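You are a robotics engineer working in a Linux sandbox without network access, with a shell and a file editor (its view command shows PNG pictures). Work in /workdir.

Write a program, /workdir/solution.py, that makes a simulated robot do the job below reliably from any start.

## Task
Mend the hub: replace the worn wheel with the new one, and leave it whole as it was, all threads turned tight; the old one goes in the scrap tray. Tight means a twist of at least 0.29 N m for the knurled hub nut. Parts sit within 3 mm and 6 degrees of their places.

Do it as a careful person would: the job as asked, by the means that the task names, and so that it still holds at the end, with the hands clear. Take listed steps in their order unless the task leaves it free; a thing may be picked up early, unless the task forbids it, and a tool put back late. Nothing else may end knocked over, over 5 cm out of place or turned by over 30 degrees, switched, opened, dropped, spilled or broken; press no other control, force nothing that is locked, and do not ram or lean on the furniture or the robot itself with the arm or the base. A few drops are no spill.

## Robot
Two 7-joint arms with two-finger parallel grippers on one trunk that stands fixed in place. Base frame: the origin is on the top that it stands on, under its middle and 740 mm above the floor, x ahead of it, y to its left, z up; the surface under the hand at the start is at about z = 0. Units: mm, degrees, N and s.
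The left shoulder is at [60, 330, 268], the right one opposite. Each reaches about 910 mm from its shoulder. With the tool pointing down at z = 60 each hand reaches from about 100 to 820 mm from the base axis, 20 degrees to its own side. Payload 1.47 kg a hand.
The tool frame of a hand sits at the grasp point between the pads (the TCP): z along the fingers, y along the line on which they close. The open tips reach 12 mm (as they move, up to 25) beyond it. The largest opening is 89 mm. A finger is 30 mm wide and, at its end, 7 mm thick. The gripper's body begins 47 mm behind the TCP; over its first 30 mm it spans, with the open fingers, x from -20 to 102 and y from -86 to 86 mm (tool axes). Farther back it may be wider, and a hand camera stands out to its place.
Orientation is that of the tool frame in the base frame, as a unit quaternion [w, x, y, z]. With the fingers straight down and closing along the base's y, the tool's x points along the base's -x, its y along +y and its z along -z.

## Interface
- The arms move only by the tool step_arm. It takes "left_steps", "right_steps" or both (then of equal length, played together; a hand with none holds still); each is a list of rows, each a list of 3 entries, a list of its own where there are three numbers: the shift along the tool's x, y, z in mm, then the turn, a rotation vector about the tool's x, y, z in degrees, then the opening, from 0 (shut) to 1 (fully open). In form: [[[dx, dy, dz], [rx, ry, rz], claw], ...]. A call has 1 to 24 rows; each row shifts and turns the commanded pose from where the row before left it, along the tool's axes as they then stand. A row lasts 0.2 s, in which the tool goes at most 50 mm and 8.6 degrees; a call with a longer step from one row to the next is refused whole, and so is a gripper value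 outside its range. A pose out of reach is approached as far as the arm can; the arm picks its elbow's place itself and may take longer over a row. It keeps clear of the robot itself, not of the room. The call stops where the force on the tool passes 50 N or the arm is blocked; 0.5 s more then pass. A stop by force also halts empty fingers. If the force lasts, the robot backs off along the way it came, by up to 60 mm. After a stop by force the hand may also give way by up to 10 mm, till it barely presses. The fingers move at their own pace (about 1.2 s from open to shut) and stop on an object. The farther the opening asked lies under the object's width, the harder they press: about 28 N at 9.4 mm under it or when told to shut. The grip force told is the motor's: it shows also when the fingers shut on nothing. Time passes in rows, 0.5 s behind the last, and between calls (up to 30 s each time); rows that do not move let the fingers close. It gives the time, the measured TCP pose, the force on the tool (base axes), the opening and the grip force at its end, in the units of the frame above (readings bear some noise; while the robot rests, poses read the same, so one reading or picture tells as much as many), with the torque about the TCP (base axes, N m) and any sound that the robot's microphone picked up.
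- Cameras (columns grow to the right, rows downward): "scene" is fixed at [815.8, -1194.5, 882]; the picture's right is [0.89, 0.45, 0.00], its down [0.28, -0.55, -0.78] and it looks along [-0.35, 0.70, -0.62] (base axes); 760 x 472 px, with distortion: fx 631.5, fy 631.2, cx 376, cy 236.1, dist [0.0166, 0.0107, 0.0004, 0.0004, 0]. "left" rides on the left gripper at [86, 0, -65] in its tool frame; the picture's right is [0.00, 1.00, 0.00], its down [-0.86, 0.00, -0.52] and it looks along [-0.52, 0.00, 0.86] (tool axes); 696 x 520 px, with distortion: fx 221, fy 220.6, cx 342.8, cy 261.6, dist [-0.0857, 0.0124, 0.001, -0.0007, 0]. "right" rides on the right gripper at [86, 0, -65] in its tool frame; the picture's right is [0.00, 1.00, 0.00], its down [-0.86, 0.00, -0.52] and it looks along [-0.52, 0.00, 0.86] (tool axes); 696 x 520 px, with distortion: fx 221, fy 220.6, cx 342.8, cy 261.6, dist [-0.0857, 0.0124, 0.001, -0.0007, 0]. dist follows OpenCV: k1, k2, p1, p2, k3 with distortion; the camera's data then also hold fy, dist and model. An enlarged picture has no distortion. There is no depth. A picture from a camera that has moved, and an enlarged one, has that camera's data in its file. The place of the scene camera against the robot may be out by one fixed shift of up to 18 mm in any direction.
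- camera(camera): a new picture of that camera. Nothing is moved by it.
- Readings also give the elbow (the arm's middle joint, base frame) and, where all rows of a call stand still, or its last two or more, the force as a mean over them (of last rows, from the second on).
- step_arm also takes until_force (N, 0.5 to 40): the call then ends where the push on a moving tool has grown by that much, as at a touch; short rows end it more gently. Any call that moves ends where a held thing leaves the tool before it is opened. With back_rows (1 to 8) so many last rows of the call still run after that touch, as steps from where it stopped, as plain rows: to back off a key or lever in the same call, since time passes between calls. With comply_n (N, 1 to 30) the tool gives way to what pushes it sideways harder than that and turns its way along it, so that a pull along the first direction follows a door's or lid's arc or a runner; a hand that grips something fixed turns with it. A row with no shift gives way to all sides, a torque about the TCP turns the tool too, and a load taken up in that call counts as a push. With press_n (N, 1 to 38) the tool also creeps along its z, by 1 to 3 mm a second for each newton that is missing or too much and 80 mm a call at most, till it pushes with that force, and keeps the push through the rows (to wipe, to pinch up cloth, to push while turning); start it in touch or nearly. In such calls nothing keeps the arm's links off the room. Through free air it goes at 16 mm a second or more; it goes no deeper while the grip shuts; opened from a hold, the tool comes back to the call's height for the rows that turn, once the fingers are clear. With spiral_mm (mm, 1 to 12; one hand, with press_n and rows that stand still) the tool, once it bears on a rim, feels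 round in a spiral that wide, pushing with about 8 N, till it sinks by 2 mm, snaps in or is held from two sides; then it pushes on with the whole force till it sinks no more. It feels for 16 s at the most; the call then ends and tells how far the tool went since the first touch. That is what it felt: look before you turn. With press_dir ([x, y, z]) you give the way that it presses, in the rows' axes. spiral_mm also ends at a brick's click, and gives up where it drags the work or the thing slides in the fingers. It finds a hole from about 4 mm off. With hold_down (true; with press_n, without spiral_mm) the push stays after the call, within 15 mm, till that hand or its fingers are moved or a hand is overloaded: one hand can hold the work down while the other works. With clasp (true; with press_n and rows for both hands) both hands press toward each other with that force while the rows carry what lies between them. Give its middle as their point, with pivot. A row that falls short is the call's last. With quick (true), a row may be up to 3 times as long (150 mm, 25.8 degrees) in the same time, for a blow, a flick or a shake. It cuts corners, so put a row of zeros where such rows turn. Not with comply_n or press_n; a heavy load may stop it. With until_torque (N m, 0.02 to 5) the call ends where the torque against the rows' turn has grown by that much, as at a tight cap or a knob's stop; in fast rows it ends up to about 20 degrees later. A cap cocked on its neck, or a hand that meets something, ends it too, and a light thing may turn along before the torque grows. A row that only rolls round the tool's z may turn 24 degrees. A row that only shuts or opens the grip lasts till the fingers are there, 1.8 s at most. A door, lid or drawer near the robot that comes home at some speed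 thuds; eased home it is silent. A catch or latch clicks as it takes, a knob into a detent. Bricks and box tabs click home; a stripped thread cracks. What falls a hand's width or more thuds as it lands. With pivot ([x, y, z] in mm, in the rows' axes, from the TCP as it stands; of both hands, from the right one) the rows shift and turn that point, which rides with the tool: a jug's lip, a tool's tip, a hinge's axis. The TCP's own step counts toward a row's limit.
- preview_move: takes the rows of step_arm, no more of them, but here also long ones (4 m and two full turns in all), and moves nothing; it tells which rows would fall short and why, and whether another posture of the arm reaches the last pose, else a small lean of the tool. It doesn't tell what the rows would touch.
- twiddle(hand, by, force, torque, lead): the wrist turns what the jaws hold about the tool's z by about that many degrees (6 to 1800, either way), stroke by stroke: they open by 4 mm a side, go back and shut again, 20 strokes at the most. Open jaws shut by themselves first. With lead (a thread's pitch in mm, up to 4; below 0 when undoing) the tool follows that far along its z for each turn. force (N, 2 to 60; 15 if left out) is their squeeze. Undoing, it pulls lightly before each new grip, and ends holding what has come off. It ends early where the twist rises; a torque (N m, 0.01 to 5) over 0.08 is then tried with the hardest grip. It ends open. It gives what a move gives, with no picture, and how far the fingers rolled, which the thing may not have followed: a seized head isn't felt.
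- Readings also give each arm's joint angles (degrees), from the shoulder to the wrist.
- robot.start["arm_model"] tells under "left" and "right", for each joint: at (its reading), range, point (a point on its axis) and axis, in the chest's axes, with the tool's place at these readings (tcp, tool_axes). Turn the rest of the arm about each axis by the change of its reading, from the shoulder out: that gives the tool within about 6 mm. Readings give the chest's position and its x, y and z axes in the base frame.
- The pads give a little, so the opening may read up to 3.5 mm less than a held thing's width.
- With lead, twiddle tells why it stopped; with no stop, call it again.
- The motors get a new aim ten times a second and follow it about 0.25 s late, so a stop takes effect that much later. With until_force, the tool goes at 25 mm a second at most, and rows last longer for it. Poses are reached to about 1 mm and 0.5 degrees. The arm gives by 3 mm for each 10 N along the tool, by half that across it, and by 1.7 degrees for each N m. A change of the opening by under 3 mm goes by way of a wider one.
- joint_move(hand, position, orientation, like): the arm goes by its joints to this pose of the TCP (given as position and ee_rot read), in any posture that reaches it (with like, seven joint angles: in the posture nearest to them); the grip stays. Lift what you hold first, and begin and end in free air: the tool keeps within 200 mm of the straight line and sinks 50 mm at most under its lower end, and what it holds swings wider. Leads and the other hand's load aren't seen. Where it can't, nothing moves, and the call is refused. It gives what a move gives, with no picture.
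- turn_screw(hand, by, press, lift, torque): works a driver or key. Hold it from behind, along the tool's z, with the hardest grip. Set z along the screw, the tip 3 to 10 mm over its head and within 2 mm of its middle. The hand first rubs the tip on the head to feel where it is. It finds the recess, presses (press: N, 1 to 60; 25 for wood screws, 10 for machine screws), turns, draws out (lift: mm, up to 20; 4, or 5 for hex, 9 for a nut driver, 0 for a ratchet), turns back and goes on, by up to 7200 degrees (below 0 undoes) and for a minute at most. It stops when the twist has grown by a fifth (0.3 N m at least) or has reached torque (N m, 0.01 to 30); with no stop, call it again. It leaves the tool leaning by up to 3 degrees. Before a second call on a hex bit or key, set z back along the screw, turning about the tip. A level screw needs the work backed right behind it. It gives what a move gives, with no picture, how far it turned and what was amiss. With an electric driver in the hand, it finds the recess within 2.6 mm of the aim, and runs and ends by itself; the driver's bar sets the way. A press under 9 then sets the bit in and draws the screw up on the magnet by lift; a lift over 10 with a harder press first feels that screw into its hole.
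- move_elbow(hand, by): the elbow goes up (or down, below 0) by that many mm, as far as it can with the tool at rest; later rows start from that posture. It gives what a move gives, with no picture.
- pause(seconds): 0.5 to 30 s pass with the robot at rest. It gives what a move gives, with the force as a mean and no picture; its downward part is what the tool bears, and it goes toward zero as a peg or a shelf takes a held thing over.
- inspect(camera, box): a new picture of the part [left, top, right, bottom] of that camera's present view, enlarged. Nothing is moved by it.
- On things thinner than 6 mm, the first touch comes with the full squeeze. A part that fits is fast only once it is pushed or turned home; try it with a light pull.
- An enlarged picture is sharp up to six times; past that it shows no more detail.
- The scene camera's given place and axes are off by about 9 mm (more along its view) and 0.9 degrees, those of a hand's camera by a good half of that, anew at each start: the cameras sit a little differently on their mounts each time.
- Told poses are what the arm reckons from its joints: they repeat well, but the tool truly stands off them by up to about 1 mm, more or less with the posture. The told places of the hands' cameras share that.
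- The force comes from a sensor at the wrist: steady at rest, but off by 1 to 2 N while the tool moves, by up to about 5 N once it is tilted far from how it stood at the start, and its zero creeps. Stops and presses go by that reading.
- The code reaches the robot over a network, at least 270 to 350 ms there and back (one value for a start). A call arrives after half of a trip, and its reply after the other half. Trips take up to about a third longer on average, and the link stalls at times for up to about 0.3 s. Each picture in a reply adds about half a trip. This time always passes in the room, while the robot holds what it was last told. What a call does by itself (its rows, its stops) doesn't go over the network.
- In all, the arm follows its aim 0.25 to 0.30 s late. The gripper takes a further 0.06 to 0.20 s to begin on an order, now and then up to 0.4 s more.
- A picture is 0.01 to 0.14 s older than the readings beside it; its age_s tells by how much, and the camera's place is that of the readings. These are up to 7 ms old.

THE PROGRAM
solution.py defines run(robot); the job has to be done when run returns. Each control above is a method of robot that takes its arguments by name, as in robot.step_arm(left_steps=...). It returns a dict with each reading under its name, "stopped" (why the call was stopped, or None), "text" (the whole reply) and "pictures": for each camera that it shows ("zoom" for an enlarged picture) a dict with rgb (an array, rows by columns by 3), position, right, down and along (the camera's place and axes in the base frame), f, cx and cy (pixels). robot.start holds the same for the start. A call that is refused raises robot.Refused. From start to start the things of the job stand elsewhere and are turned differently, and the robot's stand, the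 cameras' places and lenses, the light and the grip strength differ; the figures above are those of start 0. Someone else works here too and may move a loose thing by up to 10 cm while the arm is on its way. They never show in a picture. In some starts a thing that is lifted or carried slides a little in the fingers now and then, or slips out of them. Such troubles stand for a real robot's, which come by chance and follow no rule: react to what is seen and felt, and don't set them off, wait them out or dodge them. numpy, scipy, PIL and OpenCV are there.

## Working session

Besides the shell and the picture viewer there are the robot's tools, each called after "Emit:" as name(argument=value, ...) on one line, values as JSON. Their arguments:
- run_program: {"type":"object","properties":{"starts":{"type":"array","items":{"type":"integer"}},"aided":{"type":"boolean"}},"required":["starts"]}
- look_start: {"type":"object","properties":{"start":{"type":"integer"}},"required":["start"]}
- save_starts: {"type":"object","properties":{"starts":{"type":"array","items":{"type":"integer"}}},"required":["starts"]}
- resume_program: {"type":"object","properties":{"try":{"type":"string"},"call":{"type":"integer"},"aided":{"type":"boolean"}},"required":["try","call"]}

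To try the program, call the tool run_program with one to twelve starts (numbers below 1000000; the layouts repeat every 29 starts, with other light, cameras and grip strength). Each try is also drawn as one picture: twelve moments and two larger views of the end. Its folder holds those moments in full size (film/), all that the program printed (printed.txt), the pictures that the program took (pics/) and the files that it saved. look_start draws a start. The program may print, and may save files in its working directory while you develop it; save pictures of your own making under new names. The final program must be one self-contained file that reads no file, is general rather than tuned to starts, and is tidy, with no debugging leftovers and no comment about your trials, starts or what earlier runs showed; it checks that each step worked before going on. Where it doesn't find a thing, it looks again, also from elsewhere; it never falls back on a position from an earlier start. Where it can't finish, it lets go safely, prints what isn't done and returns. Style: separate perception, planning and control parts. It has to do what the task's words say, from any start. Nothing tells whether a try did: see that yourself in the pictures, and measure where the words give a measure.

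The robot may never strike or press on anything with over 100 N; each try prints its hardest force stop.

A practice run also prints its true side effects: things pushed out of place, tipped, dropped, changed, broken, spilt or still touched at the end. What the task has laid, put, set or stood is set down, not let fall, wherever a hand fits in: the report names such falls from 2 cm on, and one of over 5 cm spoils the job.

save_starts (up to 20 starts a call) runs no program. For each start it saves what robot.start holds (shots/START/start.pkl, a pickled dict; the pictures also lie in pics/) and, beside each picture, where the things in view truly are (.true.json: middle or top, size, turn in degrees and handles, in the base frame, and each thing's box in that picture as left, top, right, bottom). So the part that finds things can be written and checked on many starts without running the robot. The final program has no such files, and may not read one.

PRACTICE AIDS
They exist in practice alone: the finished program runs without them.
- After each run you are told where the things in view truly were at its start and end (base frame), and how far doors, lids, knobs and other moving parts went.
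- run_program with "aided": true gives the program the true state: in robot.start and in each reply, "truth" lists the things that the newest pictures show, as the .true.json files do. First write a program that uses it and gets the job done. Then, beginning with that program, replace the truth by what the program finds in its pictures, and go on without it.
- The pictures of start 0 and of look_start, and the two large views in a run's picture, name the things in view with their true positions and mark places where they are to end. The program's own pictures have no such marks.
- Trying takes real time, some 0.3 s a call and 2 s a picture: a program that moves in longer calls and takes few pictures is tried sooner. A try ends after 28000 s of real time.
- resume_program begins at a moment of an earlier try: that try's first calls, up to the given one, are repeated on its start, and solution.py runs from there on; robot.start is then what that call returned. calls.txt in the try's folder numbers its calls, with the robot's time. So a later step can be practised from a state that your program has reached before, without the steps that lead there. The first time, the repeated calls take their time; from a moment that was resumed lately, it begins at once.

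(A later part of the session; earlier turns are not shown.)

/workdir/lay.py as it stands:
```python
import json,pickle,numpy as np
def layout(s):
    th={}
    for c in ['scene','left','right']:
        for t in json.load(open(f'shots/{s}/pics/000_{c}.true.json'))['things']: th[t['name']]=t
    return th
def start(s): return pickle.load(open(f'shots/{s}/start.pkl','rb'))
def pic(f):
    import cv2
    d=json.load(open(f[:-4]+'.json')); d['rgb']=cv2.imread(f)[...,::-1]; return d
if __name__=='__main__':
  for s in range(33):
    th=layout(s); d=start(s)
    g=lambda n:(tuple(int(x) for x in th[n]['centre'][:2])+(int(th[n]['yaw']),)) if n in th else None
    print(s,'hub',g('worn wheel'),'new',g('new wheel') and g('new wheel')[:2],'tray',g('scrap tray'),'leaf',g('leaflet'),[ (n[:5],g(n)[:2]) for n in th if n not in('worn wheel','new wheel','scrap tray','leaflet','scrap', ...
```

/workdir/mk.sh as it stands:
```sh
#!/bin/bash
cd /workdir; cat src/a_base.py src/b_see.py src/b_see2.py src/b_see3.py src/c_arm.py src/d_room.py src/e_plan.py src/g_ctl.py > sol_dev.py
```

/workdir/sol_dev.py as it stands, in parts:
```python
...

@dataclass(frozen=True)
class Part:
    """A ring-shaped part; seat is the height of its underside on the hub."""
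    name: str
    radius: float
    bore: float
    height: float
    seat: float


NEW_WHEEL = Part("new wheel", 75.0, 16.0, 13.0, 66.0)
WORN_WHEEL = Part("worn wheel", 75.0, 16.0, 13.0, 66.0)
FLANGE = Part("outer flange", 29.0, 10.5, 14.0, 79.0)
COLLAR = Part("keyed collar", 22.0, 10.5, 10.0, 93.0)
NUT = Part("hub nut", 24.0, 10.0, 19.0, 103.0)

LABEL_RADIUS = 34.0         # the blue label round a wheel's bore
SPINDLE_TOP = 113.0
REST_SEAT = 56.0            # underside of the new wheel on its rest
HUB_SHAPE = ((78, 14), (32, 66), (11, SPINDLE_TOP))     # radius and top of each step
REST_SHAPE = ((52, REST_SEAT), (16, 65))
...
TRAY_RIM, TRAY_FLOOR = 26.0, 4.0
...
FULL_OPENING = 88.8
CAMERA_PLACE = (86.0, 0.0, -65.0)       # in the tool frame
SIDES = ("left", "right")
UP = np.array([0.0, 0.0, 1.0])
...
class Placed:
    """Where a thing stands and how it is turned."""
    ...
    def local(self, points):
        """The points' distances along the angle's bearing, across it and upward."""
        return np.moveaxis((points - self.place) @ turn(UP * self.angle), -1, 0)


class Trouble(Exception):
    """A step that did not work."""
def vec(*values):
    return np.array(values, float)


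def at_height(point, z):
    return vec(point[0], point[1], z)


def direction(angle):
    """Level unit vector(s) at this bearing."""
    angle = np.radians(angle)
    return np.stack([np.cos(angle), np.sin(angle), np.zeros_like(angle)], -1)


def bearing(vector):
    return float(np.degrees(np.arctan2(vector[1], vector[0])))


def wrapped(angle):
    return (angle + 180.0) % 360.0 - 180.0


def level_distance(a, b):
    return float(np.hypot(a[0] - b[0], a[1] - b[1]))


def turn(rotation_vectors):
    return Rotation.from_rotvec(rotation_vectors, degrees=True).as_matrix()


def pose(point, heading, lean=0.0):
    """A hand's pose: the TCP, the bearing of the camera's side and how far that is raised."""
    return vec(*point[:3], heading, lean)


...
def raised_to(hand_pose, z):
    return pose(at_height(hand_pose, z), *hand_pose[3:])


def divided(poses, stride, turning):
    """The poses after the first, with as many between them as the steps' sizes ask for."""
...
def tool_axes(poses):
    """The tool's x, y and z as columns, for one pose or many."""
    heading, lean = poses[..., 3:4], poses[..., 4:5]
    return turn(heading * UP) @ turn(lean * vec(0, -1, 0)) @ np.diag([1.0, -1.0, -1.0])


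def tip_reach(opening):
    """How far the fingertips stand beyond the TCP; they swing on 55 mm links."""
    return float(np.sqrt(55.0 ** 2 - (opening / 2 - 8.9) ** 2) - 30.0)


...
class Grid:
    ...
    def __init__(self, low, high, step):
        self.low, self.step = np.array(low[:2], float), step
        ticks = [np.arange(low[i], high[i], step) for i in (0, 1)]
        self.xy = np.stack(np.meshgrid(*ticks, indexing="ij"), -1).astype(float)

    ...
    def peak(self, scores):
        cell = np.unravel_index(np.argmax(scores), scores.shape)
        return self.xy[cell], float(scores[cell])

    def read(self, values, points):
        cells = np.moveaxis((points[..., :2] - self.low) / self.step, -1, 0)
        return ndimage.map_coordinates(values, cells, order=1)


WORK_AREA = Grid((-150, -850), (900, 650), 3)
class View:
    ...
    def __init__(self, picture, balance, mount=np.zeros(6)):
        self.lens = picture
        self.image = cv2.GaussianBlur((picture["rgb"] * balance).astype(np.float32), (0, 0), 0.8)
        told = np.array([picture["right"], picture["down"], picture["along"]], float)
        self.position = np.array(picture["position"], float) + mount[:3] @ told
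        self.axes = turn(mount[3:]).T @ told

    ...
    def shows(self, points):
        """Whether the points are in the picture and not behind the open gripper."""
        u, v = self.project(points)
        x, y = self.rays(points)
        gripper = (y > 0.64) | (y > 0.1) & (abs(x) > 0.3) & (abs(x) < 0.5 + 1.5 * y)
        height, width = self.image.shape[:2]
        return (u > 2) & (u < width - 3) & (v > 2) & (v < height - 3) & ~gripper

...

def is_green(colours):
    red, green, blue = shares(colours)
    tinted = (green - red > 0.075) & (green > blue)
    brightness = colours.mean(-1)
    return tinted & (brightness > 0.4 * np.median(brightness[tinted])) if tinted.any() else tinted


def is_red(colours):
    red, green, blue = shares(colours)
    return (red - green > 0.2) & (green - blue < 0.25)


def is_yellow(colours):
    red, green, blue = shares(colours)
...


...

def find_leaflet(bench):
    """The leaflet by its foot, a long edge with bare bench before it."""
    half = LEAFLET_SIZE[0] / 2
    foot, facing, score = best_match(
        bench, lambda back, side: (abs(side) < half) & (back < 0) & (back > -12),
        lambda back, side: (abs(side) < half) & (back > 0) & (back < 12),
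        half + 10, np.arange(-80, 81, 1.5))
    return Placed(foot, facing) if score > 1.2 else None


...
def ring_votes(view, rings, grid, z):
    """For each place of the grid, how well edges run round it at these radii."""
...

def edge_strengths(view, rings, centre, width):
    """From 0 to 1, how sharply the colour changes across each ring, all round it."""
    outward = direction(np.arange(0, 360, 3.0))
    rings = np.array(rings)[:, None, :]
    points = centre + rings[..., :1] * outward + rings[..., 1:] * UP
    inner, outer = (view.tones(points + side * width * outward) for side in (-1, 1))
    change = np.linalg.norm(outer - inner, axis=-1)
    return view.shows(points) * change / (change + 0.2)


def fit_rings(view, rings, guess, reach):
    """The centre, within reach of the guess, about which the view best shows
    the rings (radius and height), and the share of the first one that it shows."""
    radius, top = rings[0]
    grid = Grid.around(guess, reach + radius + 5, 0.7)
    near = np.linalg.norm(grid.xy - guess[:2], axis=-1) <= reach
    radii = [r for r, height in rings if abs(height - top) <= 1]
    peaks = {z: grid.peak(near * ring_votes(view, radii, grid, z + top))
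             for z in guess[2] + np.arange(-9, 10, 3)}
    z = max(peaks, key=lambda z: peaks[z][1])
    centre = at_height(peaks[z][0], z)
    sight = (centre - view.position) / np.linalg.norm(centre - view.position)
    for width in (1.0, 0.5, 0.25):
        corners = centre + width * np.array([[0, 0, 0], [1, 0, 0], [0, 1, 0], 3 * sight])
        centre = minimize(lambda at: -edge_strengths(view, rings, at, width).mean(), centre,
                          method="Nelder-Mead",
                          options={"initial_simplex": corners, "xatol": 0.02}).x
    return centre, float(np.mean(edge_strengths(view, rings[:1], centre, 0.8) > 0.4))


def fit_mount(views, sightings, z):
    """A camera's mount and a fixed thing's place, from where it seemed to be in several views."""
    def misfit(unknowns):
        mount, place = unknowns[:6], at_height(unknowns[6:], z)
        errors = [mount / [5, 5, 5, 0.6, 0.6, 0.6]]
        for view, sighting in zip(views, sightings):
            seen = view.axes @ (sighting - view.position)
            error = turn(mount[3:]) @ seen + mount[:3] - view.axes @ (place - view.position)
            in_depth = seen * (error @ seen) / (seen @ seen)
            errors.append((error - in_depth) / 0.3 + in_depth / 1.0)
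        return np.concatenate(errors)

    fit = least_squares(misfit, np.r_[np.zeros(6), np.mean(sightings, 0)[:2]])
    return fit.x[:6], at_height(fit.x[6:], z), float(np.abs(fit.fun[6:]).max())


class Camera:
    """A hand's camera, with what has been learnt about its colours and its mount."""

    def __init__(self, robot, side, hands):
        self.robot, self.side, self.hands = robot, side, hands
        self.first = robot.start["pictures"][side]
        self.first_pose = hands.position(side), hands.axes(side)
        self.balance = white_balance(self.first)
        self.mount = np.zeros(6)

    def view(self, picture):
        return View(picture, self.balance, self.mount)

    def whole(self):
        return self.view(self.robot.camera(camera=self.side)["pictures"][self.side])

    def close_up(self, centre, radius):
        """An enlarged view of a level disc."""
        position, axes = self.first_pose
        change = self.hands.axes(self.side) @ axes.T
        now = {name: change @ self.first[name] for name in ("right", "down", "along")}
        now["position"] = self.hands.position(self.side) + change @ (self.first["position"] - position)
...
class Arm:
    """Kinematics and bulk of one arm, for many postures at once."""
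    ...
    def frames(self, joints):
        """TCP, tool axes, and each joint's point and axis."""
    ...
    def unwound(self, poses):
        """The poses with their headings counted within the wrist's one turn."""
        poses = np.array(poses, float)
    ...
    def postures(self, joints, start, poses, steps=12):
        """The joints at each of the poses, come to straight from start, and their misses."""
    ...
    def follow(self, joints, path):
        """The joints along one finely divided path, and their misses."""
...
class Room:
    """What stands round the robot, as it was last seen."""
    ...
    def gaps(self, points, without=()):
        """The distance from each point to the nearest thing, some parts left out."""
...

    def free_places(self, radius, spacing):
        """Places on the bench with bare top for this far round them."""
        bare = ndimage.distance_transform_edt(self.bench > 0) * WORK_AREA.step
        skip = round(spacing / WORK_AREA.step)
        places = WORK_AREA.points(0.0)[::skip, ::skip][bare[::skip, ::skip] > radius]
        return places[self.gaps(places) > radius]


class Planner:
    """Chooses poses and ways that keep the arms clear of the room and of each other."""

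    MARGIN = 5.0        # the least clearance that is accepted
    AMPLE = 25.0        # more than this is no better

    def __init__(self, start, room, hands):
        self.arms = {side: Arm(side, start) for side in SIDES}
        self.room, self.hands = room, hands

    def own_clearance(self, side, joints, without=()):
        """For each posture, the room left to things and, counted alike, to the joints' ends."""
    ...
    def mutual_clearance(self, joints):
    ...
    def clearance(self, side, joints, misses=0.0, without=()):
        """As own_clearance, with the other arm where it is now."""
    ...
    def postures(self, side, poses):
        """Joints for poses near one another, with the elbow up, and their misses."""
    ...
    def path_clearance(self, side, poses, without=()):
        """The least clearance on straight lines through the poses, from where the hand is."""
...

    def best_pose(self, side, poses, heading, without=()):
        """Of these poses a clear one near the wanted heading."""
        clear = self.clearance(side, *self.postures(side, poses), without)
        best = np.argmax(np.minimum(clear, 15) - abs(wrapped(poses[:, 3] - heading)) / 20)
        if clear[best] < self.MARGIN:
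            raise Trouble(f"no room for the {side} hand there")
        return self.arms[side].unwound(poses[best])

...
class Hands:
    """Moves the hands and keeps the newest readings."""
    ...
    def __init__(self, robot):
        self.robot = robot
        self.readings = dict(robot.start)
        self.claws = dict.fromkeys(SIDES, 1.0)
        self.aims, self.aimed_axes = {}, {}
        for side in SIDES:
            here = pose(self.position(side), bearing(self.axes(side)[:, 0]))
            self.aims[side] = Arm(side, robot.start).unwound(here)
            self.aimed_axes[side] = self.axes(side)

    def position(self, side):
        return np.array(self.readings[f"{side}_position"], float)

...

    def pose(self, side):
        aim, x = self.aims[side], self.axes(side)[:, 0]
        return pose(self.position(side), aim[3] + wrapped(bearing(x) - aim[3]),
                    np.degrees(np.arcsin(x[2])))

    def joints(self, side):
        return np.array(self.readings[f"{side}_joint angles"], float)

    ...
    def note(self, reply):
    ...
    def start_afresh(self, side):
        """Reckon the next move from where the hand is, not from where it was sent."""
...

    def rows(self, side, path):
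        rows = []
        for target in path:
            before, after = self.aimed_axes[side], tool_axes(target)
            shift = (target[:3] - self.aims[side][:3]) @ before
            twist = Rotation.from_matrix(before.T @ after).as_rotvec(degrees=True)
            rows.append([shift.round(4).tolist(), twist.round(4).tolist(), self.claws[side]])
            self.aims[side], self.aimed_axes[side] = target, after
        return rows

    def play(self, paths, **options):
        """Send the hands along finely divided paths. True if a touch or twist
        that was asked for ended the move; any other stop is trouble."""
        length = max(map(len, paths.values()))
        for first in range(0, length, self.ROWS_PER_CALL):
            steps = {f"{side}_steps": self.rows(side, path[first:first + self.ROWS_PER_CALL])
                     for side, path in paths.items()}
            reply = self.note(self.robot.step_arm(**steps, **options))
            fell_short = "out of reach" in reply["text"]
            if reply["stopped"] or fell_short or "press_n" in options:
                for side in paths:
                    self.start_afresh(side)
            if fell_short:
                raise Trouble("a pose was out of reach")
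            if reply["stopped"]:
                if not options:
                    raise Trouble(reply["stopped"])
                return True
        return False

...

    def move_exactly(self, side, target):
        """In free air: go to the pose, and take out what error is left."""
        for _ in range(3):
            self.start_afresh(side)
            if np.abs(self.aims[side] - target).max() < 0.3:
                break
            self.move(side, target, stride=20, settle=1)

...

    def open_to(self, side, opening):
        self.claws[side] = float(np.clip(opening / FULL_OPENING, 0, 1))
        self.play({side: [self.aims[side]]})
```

View /workdir/my/m.png

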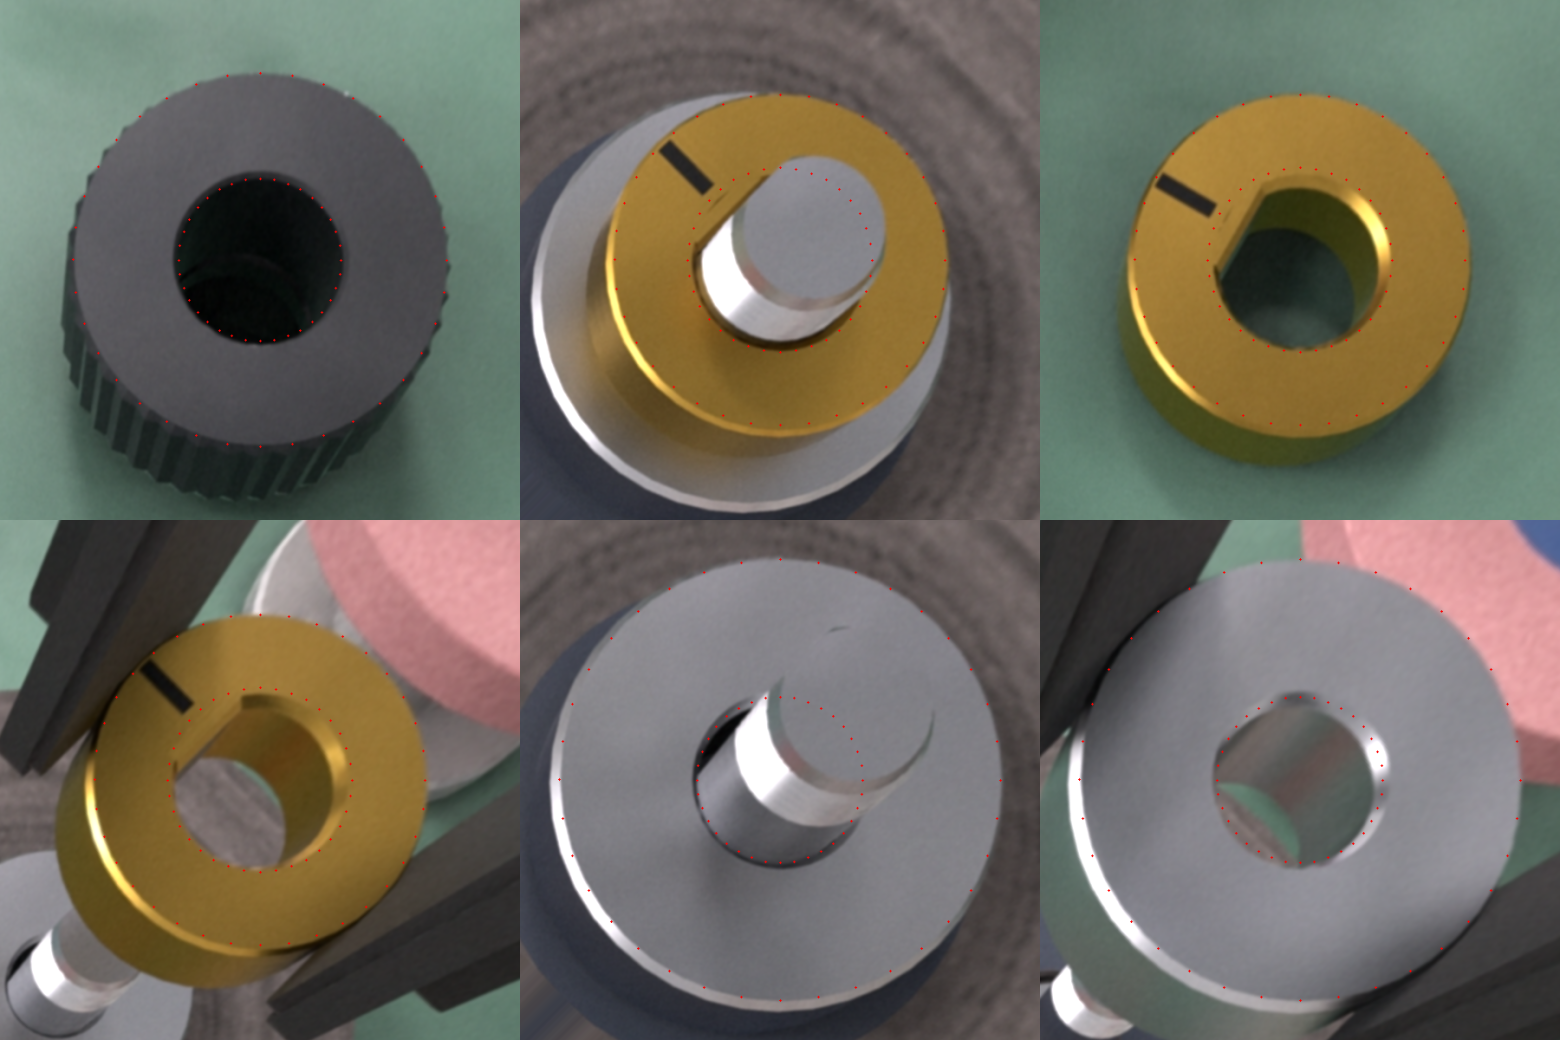

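```bash
cd /workdir && python3 - <<'E'
s=open('src/a_base.py').read()
i=s.index('@dataclass(frozen=True)\nclass Part');j=s.index('SPINDLE_TOP =')
s=s[:i]+'''@dataclass(frozen=True)
class Part:
    """A ring-shaped part. seat is the height of its underside on the hub; rings
    are the circles that show on it, each a radius and a height."""
    name: str
    radius: float
    height: float
    seat: float
    rings: tuple


WHEEL_RINGS = ((74.75, 13), (34, 13), (17.25, 13))
NEW_WHEEL = Part("new wheel", 75.0, 13.0, 66.0, WHEEL_RINGS)
WORN_WHEEL = Part("worn wheel", 75.0, 13.0, 66.0, WHEEL_RINGS)
FLANGE = Part("outer flange", 29.0, 14.0, 79.0, ((28, 14), (29, 13), (11.2, 14)))
COLLAR = Part("keyed collar", 22.0, 10.0, 93.0, ((21.2, 10), (22, 9.2), (11.2, 10)))
NUT = Part("hub nut", 24.0, 19.0, 103.0, ((23.2, 19), (10.4, 19)))
WHEELS, SMALL_PARTS = (NEW_WHEEL, WORN_WHEEL), (NUT, COLLAR, FLANGE)

'''+s[j:]
s=s.replace('''    return float(np.hypot(a[0] - b[0], a[1] - b[1]))''','''    return np.hypot(a[..., 0] - b[..., 0], a[..., 1] - b[..., 1])''')
s+='''
def grip_height(part):
    """The TCP's height over a small part's underside, with the tips just clear of it."""
    return tip_reach(2 * part.radius) + 2.0


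def clasp_poses(station, radius):
    """Both open hands upright, back to back, at this radius from a station:
    a point between them, and the bearing from it of the left one."""
    return np.array([pose(station[:3] + radius * direction(angle), angle)
                     for angle in (station[3], station[3] + 180)])


def bore_grip_pose(place, heading, outside):
    """The corner of one finger in the bore of a wheel at this place, the other finger
    beyond its rim; outside is +1 or -1 for that finger's side along the tool's y."""
    axes = tool_axes(pose(place, heading, BORE_LEAN))
    depth = WORN_WHEEL.height - 1.5
    aside = depth / np.tan(np.radians(2 * BORE_LEAN))
    corners = place + 1.5 * UP - aside * direction(heading) + outside * 41 * axes[:, 1]
    return pose(corners - axes @ vec(-15, 0, tip_reach(62)), heading, BORE_LEAN)

'''
s=s.replace("CAMERA_PLACE =","BORE_LEAN, BORE_OPENING = 35.0, 76.0    # of a hand that takes a wheel by its bore\nCAMERA_PLACE =")
open('src/a_base.py','w').write(s)

s=open('src/b_see2.py').read()
s=s.replace('''def edge_strengths(view, rings, centre, width):
    """From 0 to 1, how sharply the colour changes across each ring, all round it."""
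    outward = direction(np.arange(0, 360, 3.0))
    rings = np.array(rings)[:, None, :]
    points = centre + rings[..., :1] * outward + rings[..., 1:] * UP
''','''def edge_strengths(view, rings, centre, width, axes=np.eye(3)):
    """From 0 to 1, how sharply the colour changes across each ring, all round it."""
    outward = direction(np.arange(0, 360, 3.0)) @ axes.T
    rings = np.array(rings)[:, None, :]
    points = centre + rings[..., :1] * outward + rings[..., 1:] * axes[:, 2]
''')
s=s.replace('''    return centre, float(np.mean(edge_strengths(view, rings[:1], centre, 0.8) > 0.4))
''','''    return centre, float(np.mean(edge_strengths(view, rings[:1], centre, 0.8) > 0.4))


def fit_tilt(view, rings, centre, hinge):
    """How far rings near this centre are tipped about the hinge's direction."""
    top = rings[0][1]
    about_top = [(radius, height - top) for radius, height in rings]

    def blur(unknowns, width):
        axes = turn(3 * unknowns[3] * hinge)
        return -edge_strengths(view, about_top, unknowns[:3], width, axes).mean()

    unknowns = np.r_[centre + top * UP, 0.0]
    for width in (2.0, 1.0, 0.4):
        corners = unknowns + width * np.vstack([np.zeros(4), np.eye(4)])
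        unknowns = minimize(blur, unknowns, (width,), method="Nelder-Mead",
                            options={"initial_simplex": corners, "xatol": 0.02}).x
    return 3 * unknowns[3]


def has_colour_of(view, part, place):
    """Whether the top face there is pink for the new wheel, brass for the collar, else drab."""
    radii = part.radius * np.array([0.65, 0.75, 0.85])[:, None, None]
    points = place + part.height * UP + radii * direction(np.arange(0, 360, 10))
    shown = view.shows(points)
    if not shown.any():
        return False
    colours = np.median(view.colours(points)[shown], axis=0)[None]
    tints = {NEW_WHEEL: is_red(colours)[0], COLLAR: is_yellow(colours)[0]}
    return tints.get(part, not any(tints.values()) and not is_green(colours, 0.15)[0])


def likely_places(views, part, grid, heights, count):
    """Places at these heights where the views seem to show the part, the likeliest first."""
    places = []
    for z in heights:
        top = z + part.height
        radii = [radius for radius, _ in part.rings[:2]]
        shown = np.sum([view.shows(grid.points(top)) for view in views], 0)
        votes = sum(ring_votes(view, radii, grid, top) for view in views) / (shown + 1)
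        for _ in range(2 * count):
            place, score = grid.peak(votes)
            votes[level_distance(grid.xy, place) < part.radius] = -1
            place = at_height(place, z)
            fitting = [has_colour_of(view, part, place) for view in views if view.shows(place)]
            if score > 0.1 and 2 * sum(fitting) > len(fitting):
                places.append((score, place))
    return [place for _, place in sorted(places, key=lambda found: -found[0])[:count]]


def find_mark(view, place):
    """The bearing of the dark line that shows where the collar's flat is, or None."""
    angles = np.arange(0, 360, 0.5)
    points = place + COLLAR.height * UP + np.arange(14, 19.5)[:, None, None] * direction(angles)
    redness = view.colours(points)[..., 0].mean(0)
    dark = 1 - redness / ndimage.median_filter(redness, 81, mode="wrap")
    darkest = np.argmax(ndimage.uniform_filter1d(dark, 15, mode="wrap"))
    if dark[darkest] < 0.25:
        return None
    off = wrapped(angles - angles[darkest])
    weights = (abs(off) < 10) * np.clip(dark / dark[darkest] - 0.3, 0, 0.4)
    return float(angles[darkest] + np.average(off, weights=weights))
''')
open('src/b_see2.py','w').write(s)

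s=open('src/b_see.py').read()
s=s.replace("def is_green(colours):","def is_green(colours, least=0.075):").replace("(green - red > 0.075)","(green - red > least)")
s=s.replace('''def find_leaflet(bench):
    """The leaflet by its foot, a long edge with bare bench before it."""
''','''def find_leaflet(bench, wall):
    """The leaflet by its foot, a long edge with bare bench before it."""
    if wall is not None:
        bench = bench * (WORK_AREA.points(0.0) @ wall[0] < wall[1] - 40)
''')
open('src/b_see.py','w').write(s)

s=open('src/g_ctl.py').read()
i=s.index("        self.aims, self.aimed_axes = {}");j=s.index("    def position(")
s=s[:i]+'''        self.arms = {side: Arm(side, robot.start) for side in SIDES}
        self.aims, self.aimed_axes = {}, {}
        for side in SIDES:
            self.start_afresh(side)

'''+s[j:]
i=s.index("    def pose(self");j=s.index("    def joints(")
s=s[:i]+'''    def pose(self, side):
        """The measured pose, its heading counted as the wrist is wound."""
        arm, place, x = self.arms[side], self.position(side), self.axes(side)[:, 0]
        roughly = bearing(place - arm.shoulder) - arm.mirror * self.joints(side)[6]
        return pose(place, roughly + wrapped(bearing(x) - roughly), np.degrees(np.arcsin(x[2])))

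'''+s[j:]
i=s.index("    def move_exactly(");j=s.index("    def open_to(")
s=s[:i]+'''    def move_both(self, *pairs, stride=20.0, settle=0, **options):
        """As move, for pairs of poses; each hand turns the short way."""
        pairs = np.unwrap([[self.aims[side] for side in SIDES], *pairs], axis=0,
                          period=[1e9, 1e9, 1e9, 360, 360])
        path = divided(list(pairs), stride, 6.0)
        path = np.array(path + path[-1:] * settle)
        return self.play({side: path[:, i] for i, side in enumerate(SIDES)}, **options)

    def rest(self, *sides):
        """Stand still for a moment, for steady readings."""
        self.play({side: [self.aims[side]] * 3 for side in sides})

    def swing(self, side, joints):
        """Go by the joints to this posture."""
        place, axes, _, _ = self.arms[side].frames(joints[None])
        try:
            reply = self.note(self.robot.joint_move(
                hand=side, position=place[0].tolist(), like=joints.tolist(),
                orientation=Rotation.from_matrix(axes[0]).as_quat(scalar_first=True).tolist()))
        except self.robot.Refused as refusal:
            raise Trouble(str(refusal)) from refusal
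        self.start_afresh(side)
        if reply["stopped"]:
            raise Trouble(reply["stopped"])

'''+s[j:]
s=s.replace('''        pairs = np.unwrap([[self.aims[side] for side in SIDES], *pairs], axis=0,
                          period=[1e9, 1e9, 1e9, 360, 360])
        path = divided(list(pairs), stride, 6.0)
''','''        path = divided(self.continued(pairs), stride, 6.0)
''')
s=s.replace('''    def move_both(''','''    def continued(self, pairs):
        """The hands' present aims and then these pairs, with no jump in their headings."""
        pairs = np.array([[self.aims[side] for side in SIDES], *pairs])
        pairs[..., 3] = np.unwrap(pairs[..., 3], axis=0, period=360)
        return list(pairs)

    def both_can_reach(self, pairs):
        """Whether the robot itself expects to get through these pairs of poses."""
        path = np.array(self.continued(pairs)[1:])
        steps = {f"{side}_steps": self.rows(side, path[:, i]) for i, side in enumerate(SIDES)}
        return "fall short" not in self.robot.preview_move(**steps)["text"]

    def move_both(''')
i=s.index("    def rows(");j=s.index("    def play(")
s=s[:i]+'''    def rows(self, side, path):
        """The path as steps along and about the tool's own axes."""
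        rows, place, axes = [], self.aims[side][:3], self.aimed_axes[side]
        for target in path:
            shift = (target[:3] - place) @ axes
            twist = Rotation.from_matrix(axes.T @ tool_axes(target)).as_rotvec(degrees=True)
            rows.append([shift.round(4).tolist(), twist.round(4).tolist(), self.claws[side]])
            place, axes = target[:3], tool_axes(target)
        return rows

'''+s[j:]
s=s.replace('''            steps = {f"{side}_steps": self.rows(side, path[first:first + self.ROWS_PER_CALL])
                     for side, path in paths.items()}
''','''            steps = {}
            for side, path in paths.items():
                part = path[first:first + self.ROWS_PER_CALL]
                steps[f"{side}_steps"] = self.rows(side, part)
                self.aims[side], self.aimed_axes[side] = part[-1], tool_axes(part[-1])
''')
open('src/g_ctl.py','w').write(s)

s=open('src/e_plan.py').read()
s=s.replace('''    def __init__(self, start, room, hands):
        self.arms = {side: Arm(side, start) for side in SIDES}
        self.room, self.hands = room, hands
''','''    def __init__(self, room, hands):
        self.room, self.hands, self.arms = room, hands, hands.arms
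''')
i=s.index("    def best_pose(")
s=s[:i]+'''    def best_pose(self, side, target, heading, aside=0.0, without=()):
        """A clear pose near the wanted heading, with the target that far toward its camera."""
        turns = wrapped(np.arange(0, 360, 15.0))
        poses = np.array([pose(target - aside * direction(angle), angle)
                          for angle in heading + turns])
        clear = self.clearance(side, *self.postures(side, poses), without)
        best = np.argmax(np.minimum(clear, 15) - abs(turns) / 20)
        if clear[best] < 0:
            raise Trouble(f"no room for the {side} hand there")
        return self.arms[side].unwound(poses[best])

    def stroke(self, side):
        """The lowest and highest headings to which the hand can roll where it is."""
        here, ends = self.hands.pose(side), []
        for way in (-1, 1):
            path = here + np.outer(way * np.arange(0, 340, 5), [0, 0, 0, 1, 0])
            joints, misses = self.arms[side].follow(self.hands.joints(side), path)
            clear = self.clearance(side, joints, misses, SMALL_PARTS) > 12
            clear[:4] = clear[4]
            ends.append(path[max(np.argmin(np.r_[clear, False]) - 1, 0), 3])
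        return ends

    def parking_way(self, side, part, kept_free):
        """Poses over and at a free place near the hub where the held part can be left."""
        here = self.hands.pose(side)
        places = self.room.free_places(part.radius + 25, 21)
        places = places[level_distance(places, self.room.hub) < 380]
        if len(places):
            poses = np.array([pose(at_height(place, grip_height(part)), here[3])
                              for place in places])
            clear = self.clearance(
                side, *self.arms[side].postures(self.hands.joints(side), here, poses), (part,))
            merit = (clear - level_distance(places, here) / 20
                     - 20 * (level_distance(places, kept_free) < 145))
            for down in poses[np.argsort(-merit)[:12]]:
                way = [raised_to(down, here[2]), down]
                if self.path_clearance(side, way, (part,)) > self.MARGIN:
                    return way
        raise Trouble(f"no free place for the {part.name}")

    def clasp_clearances(self, points, radii, bearings, without):
        """The clearance of a clasp at each point and bearing, and its joints at the first point."""
        pairs = np.array([clasp_poses(np.r_[point, angle], radius)
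                          for point, radius in zip(points, radii) for angle in bearings])
        joints, clear = {}, []
        for i, side in enumerate(SIDES):
            joints[side], misses = self.postures(side, pairs[:, i])
            clear.append(self.own_clearance(side, joints[side], without) - 100 * (misses > 1))
        clear = np.minimum.reduce([*clear, self.mutual_clearance(joints)])
        return clear.reshape(len(points), -1), joints

    def clasps(self, wheel, start, goal):
        """Ways to carry the wheel between both hands, the best first."""
        without = (wheel, *(part for part in SMALL_PARTS if self.room.is_seated(part)))
        bearings = np.arange(0, 360, 5.0)
        shares = np.linspace(0, 1, 8)
        sideways = direction(bearing(goal - start) + 90)
        found = []
        for bow in (0, 35, -35, 70, -70):
            over = [at_height(start + share * (goal - start), WHEEL_CARRIED_AT)
                    + 4 * bow * share * (1 - share) * sideways for share in shares]
            if self.room.gap_round(wheel, np.array(over), without) < 5:
                continue
            points = np.array([start, *over, goal]) + CLASP_HEIGHT * UP
            radii = [CLASP_OPEN] * 2 + [CLASP_SHUT] * (len(points) - 4) + [CLASP_OPEN] * 2
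            table, joints = self.clasp_clearances(points, radii, bearings, without)
            for swing in range(-24, 25, 2):
                cells = np.arange(len(bearings)) + swing * np.r_[0, shares, 1][:, None]
                clear = np.take_along_axis(table, cells.round().astype(int) % len(bearings), 1)
                merit = np.minimum(clear.min(0), 15) - abs(swing) / 5 - abs(bow) / 30
                merit += ndimage.uniform_filter1d(np.maximum(merit, 0), 7, mode="wrap") / 10
                for first in np.argsort(-merit)[:2]:
                    if clear[:, first].min() > 0:
                        found.append(Clasp(
                            merit[first], np.c_[points, 5 * cells[:, first]],
                            {side: joints[side][len(bearings) + first] for side in SIDES}))
            if any(clasp.merit > 14 for clasp in found):
                break
        return sorted(found, key=lambda clasp: -clasp.merit)

    def scrap_way(self, start):
        """How the right hand takes the worn wheel by its bore into the tray: the
        clearance, and its poses at the wheel, lifted, over the tray and in it."""
        tray, best = self.room.tray, (-np.inf, None)
        goal = at_height(tray.place, TRAY_FLOOR)
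        for z in (TRAY_RIM + 14, 95, WHEEL_CARRIED_AT + 10):
            over = np.linspace(at_height(start, z), at_height(goal, z), 6)
            if z > start[2] and self.room.gap_round(WORN_WHEEL, over, (WORN_WHEEL,)) > 10:
                break
        for outside in (-1, 1):
            ways = []
            for heading in np.arange(0, 360, 15.0):
                centred = -outside * 8 * direction(heading - 90)
                ways.append([bore_grip_pose(place, heading, outside)
                             for place in (start, *over[:-1], over[-1] + centred, goal + centred)])
            ways = self.arms["right"].unwound(ways)
            joints, misses = self.postures("right", ways.reshape(-1, 5))
            clear = self.own_clearance("right", joints, (WORN_WHEEL,)) - 100 * (misses > 1)
            clear = clear.reshape(len(ways), -1).min(1) - np.ptp(ways[..., 3], axis=1)
            if clear.max() > best[0]:
                best = clear.max(), ways[np.argmax(clear)][[0, 1, -2, -1]]
        return best

    def wheel_stop(self):
        """A place on the bench that both hands can bring the worn wheel to, and
        from which the right one can take it to the tray."""
        start = self.room.parts[WORN_WHEEL]
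        places = self.room.free_places(WORN_WHEEL.radius + 12, 15)
        left, right = (level_distance(places, self.arms[side].shoulder) for side in SIDES)
        places = places[(left < 775) & (right < 700) & (np.minimum(left, right) > 200)
                        & (places[:, 0] > 100)]
        detour = level_distance(places, start) + 2 * level_distance(places, self.room.tray.place)
        tried, best = [], (0.0, None)
        for place in places[np.argsort(detour)]:
            if any(level_distance(place, other) < 28 for other in tried):
                continue
            tried.append(place)
            clasps = self.clasps(WORN_WHEEL, start, place)
            merit = min(clasps[0].merit, 2 * self.scrap_way(place)[0]) if clasps else 0.0
            if merit > best[0]:
                best = merit, place
            if best[0] > 10 - len(tried) / 3:
                break
        if best[1] is None:
            raise Trouble("no free place for the worn wheel")
        return best[1]
'''
s=s.replace('''
class Planner:''','''
@dataclass(frozen=True)
class Clasp:
    """A way for a wheel between both hands: its stations from where it lies to
    where it is set down, and the arms' joints at the second of them."""
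    merit: float
    stations: np.ndarray
    joints: dict


class Planner:''')
open('src/e_plan.py','w').write(s)

s=open('src/d_room.py').read()
s=s.replace('''    def free_places(''','''    def gap_round(self, part, places, without):
        """The least gap between the things and the part's underside at these places."""
        radii = part.radius * np.array([0.3, 0.65, 1.0])[:, None, None, None]
        return self.gaps(places[:, None] + radii * direction(np.arange(0, 360, 20)), without).min()

    def seat_of(self, part):
        return at_height(self.hub, part.seat)

    def is_seated(self, part):
        return np.linalg.norm(self.parts[part] - self.seat_of(part)) < 3

    def free_places(''')
open('src/d_room.py','w').write(s)
s=open('src/a_base.py').read()
s=s.replace("BORE_LEAN, BORE_OPENING =","CLASP_OPEN, CLASP_SHUT = 81.0, 70.0     # from a wheel's middle to each hand's TCP\nCLASP_HEIGHT = 12.5                     # of those TCPs over the wheel's underside\nWHEEL_CARRIED_AT = SPINDLE_TOP + 13\nBORE_LEAN, BORE_OPENING =")
open('src/a_base.py','w').write(s)
E
./mk.sh
cat > t_plan.py <<'E'
from sol_dev import *
from lay import *
import time,sys,types
np.set_printoptions(precision=0,suppress=True,linewidth=200)
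for s in (map(int,sys.argv[1:]) if sys.argv[1:] else range(29)):
    st=start(s);th=layout(s);hands=Hands(types.SimpleNamespace(start=st));room=Room();pl=Planner(room,hands)
    hub=room.hub=at_height(th['worn wheel']['centre'],0); n=direction(th['worn wheel']['yaw']+90.); room.wall=(n,n@hub+455)
    lf=th['leaflet']; room.leaflet=Placed(at_height(lf['centre'],0)-96.5*direction(lf['yaw']+90.),lf['yaw']+90.)
    room.tray=Placed(at_height(th['scrap']['top'],0),th['scrap']['yaw'])
    room.rest=at_height(th['new wheel']['centre'],0)
    room.parts={p:room.seat_of(p) for p in (WORN_WHEEL,*SMALL_PARTS)}; room.parts[NEW_WHEEL]=at_height(room.rest,56)
    P=WORK_AREA.points(0.); a,b,_=room.tray.local(P)
    room.bench=1.*((room.gaps(P)>3)&((abs(a)>110)|(abs(b)>105))&(level_distance(P,vec(60,330))>65)&(level_distance(P,vec(60,-330))>65)&(P@n>n@hub-330))
    t=time.time()
    try:
        w=pl.wheel_stop(); c=pl.clasps(WORN_WHEEL,room.parts[WORN_WHEEL],w)[0]; sw=pl.scrap_way(w)
        print(s,'stop',w[:2],'%.0f'%c.merit,c.stations[[0,-1],3],'scrap %.0f'%sw[0],sw[1][1],end=' ')
    except Trouble as e: print(s,e,end=' ')
    del room.parts[WORN_WHEEL]
    c=pl.clasps(NEW_WHEEL,room.parts[NEW_WHEEL],room.seat_of(NEW_WHEEL))
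    print('new',c and ('%.0f'%c[0].merit,c[0].stations[[0,-1],3]),'%.1fs'%(time.time()-t))
E
timeout 550 python3 t_plan.py
```

```text
0 stop [ 315. -400.] 13 [70. 70.] scrap 17 [ 274. -404.   67.   90.   35.] new ('16', array([55., 55.])) 3.9s
1 stop [300. 245.] 11 [80. 80.] scrap 21 [307. 204. 163.  15.  35.] new ('16', array([150., 150.])) 11.5s
2 stop [315.  80.] 16 [75. 85.] scrap 25 [347. 106. 163. 135.  35.] new ('15', array([10., 10.])) 4.6s
3 stop [300. 215.] 15 [ 90. 110.] scrap 18 [341. 211. 163.  90.  35.] new ('16', array([0., 0.])) 3.2s
4 stop [240. -10.] 14 [160. 160.] scrap 21 [247.  31. 163. -15.  35.] new ('15', array([170., 150.])) 3.2s
5 stop [ 315. -400.] 11 [125. 115.] scrap 26 [ 276. -386.   67. -105.   35.] new ('16', array([20., 20.])) 3.9s
6 stop [240. -10.] 15 [145. 145.] scrap 22 [236.  31. 163.   0.  35.] new ('12', array([175., 145.])) 3.4s
7 no free place for the worn wheel new ('14', array([50., 20.])) 2.2s
8 stop [255. 260.] 4 [45. 45.] scrap 17 [231. 294. 163.  30.  35.] new ('16', array([15., 15.])) 7.3s
9 stop [ 330. -370.] 12 [105. 105.] scrap 17 [ 356. -402.   67.   45.   35.] new ('16', array([35., 35.])) 2.0s
10 stop [330. 170.] 10 [95. 95.] scrap 21 [316. 209. 163.  15.  35.] new ('16', array([45., 45.])) 5.0s
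11 stop [ 285. -400.] 12 [125. 115.] scrap 25 [ 246. -386.   67. -105.   35.] new ('16', array([95., 95.])) 2.8s
12 no free place for the worn wheel new ('14', array([0., 0.])) 3.5s
13 stop [ 135. -115.] 9 [355. 355.] scrap 16 [  94. -111.  163.  -90.   35.] new ('16', array([60., 60.])) 5.5s
14 stop [315.  65.] 14 [ 90. 110.] scrap 22 [281.  41. 163. 120.  35.] new ('15', array([0., 0.])) 4.8s
15 stop [ 285. -400.] 14 [65. 65.] scrap 22 [ 244. -404.   67.   90.   35.] new ('16', array([25., 25.])) 1.5s
16 stop [ 255. -415.] 11 [100. 110.] scrap 19 [ 218. -398.   67.   60.   35.] new ('16', array([0., 0.])) 2.3s
17 stop [ 300. -400.] 16 [90. 90.] scrap 26 [ 259. -393.   67.   75.   35.] new ('16', array([15., 15.])) 1.9s
18 stop [ 315. -310.] 14 [165. 125.] scrap 20 [ 354. -324.   67.   75.   35.] new ('14', array([170., 140.])) 1.6s
19 stop [ 105. -130.] 10 [150. 180.] scrap 18 [ 137. -104.  163.  135.   35.] new ('16', array([50., 50.])) 5.7s
20 stop [ 480. -235.] 13 [105. 105.] scrap 22 [ 497. -198.   67.  -30.   35.] new ('16', array([25., 25.])) 5.4s
21 stop [120. 125.] 2 [ 5. 25.] scrap 20 [157. 142. 163. 120.  35.] new ('15', array([170., 150.])) 8.1s
22 stop [315.  35.] 11 [30. 40.] scrap 20 [289.   3. 163. 135.  35.] new ('16', array([10., 10.])) 7.7s
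23 stop [ 285. -340.] 15 [100. 100.] scrap 24 [ 244. -344.   67.   90.   35.] new ('15', array([165., 145.])) 3.4s
24 no free place for the worn wheel new ('15', array([5., 5.])) 3.5s
25 stop [285.  80.] 13 [45. 45.] scrap 25 [309. 114. 163. 150.  35.] new ('14', array([0., 0.])) 5.3s
26 stop [165.  50.] 8 [175. 175.] scrap 19 [148.  13. 163. 150.  35.] new ('16', array([25., 25.])) 7.3s
27 stop [270.  80.] 10 [40. 40.] scrap 26 [302. 106. 163. 135.  35.] new ('7', array([0., 0.])) 5.3s
28 stop [ 315. -400.] 13 [70. 70.] scrap 24 [ 332. -437.   67.   30.   35.] new ('15', array([15., 25.])) 4.6s
```

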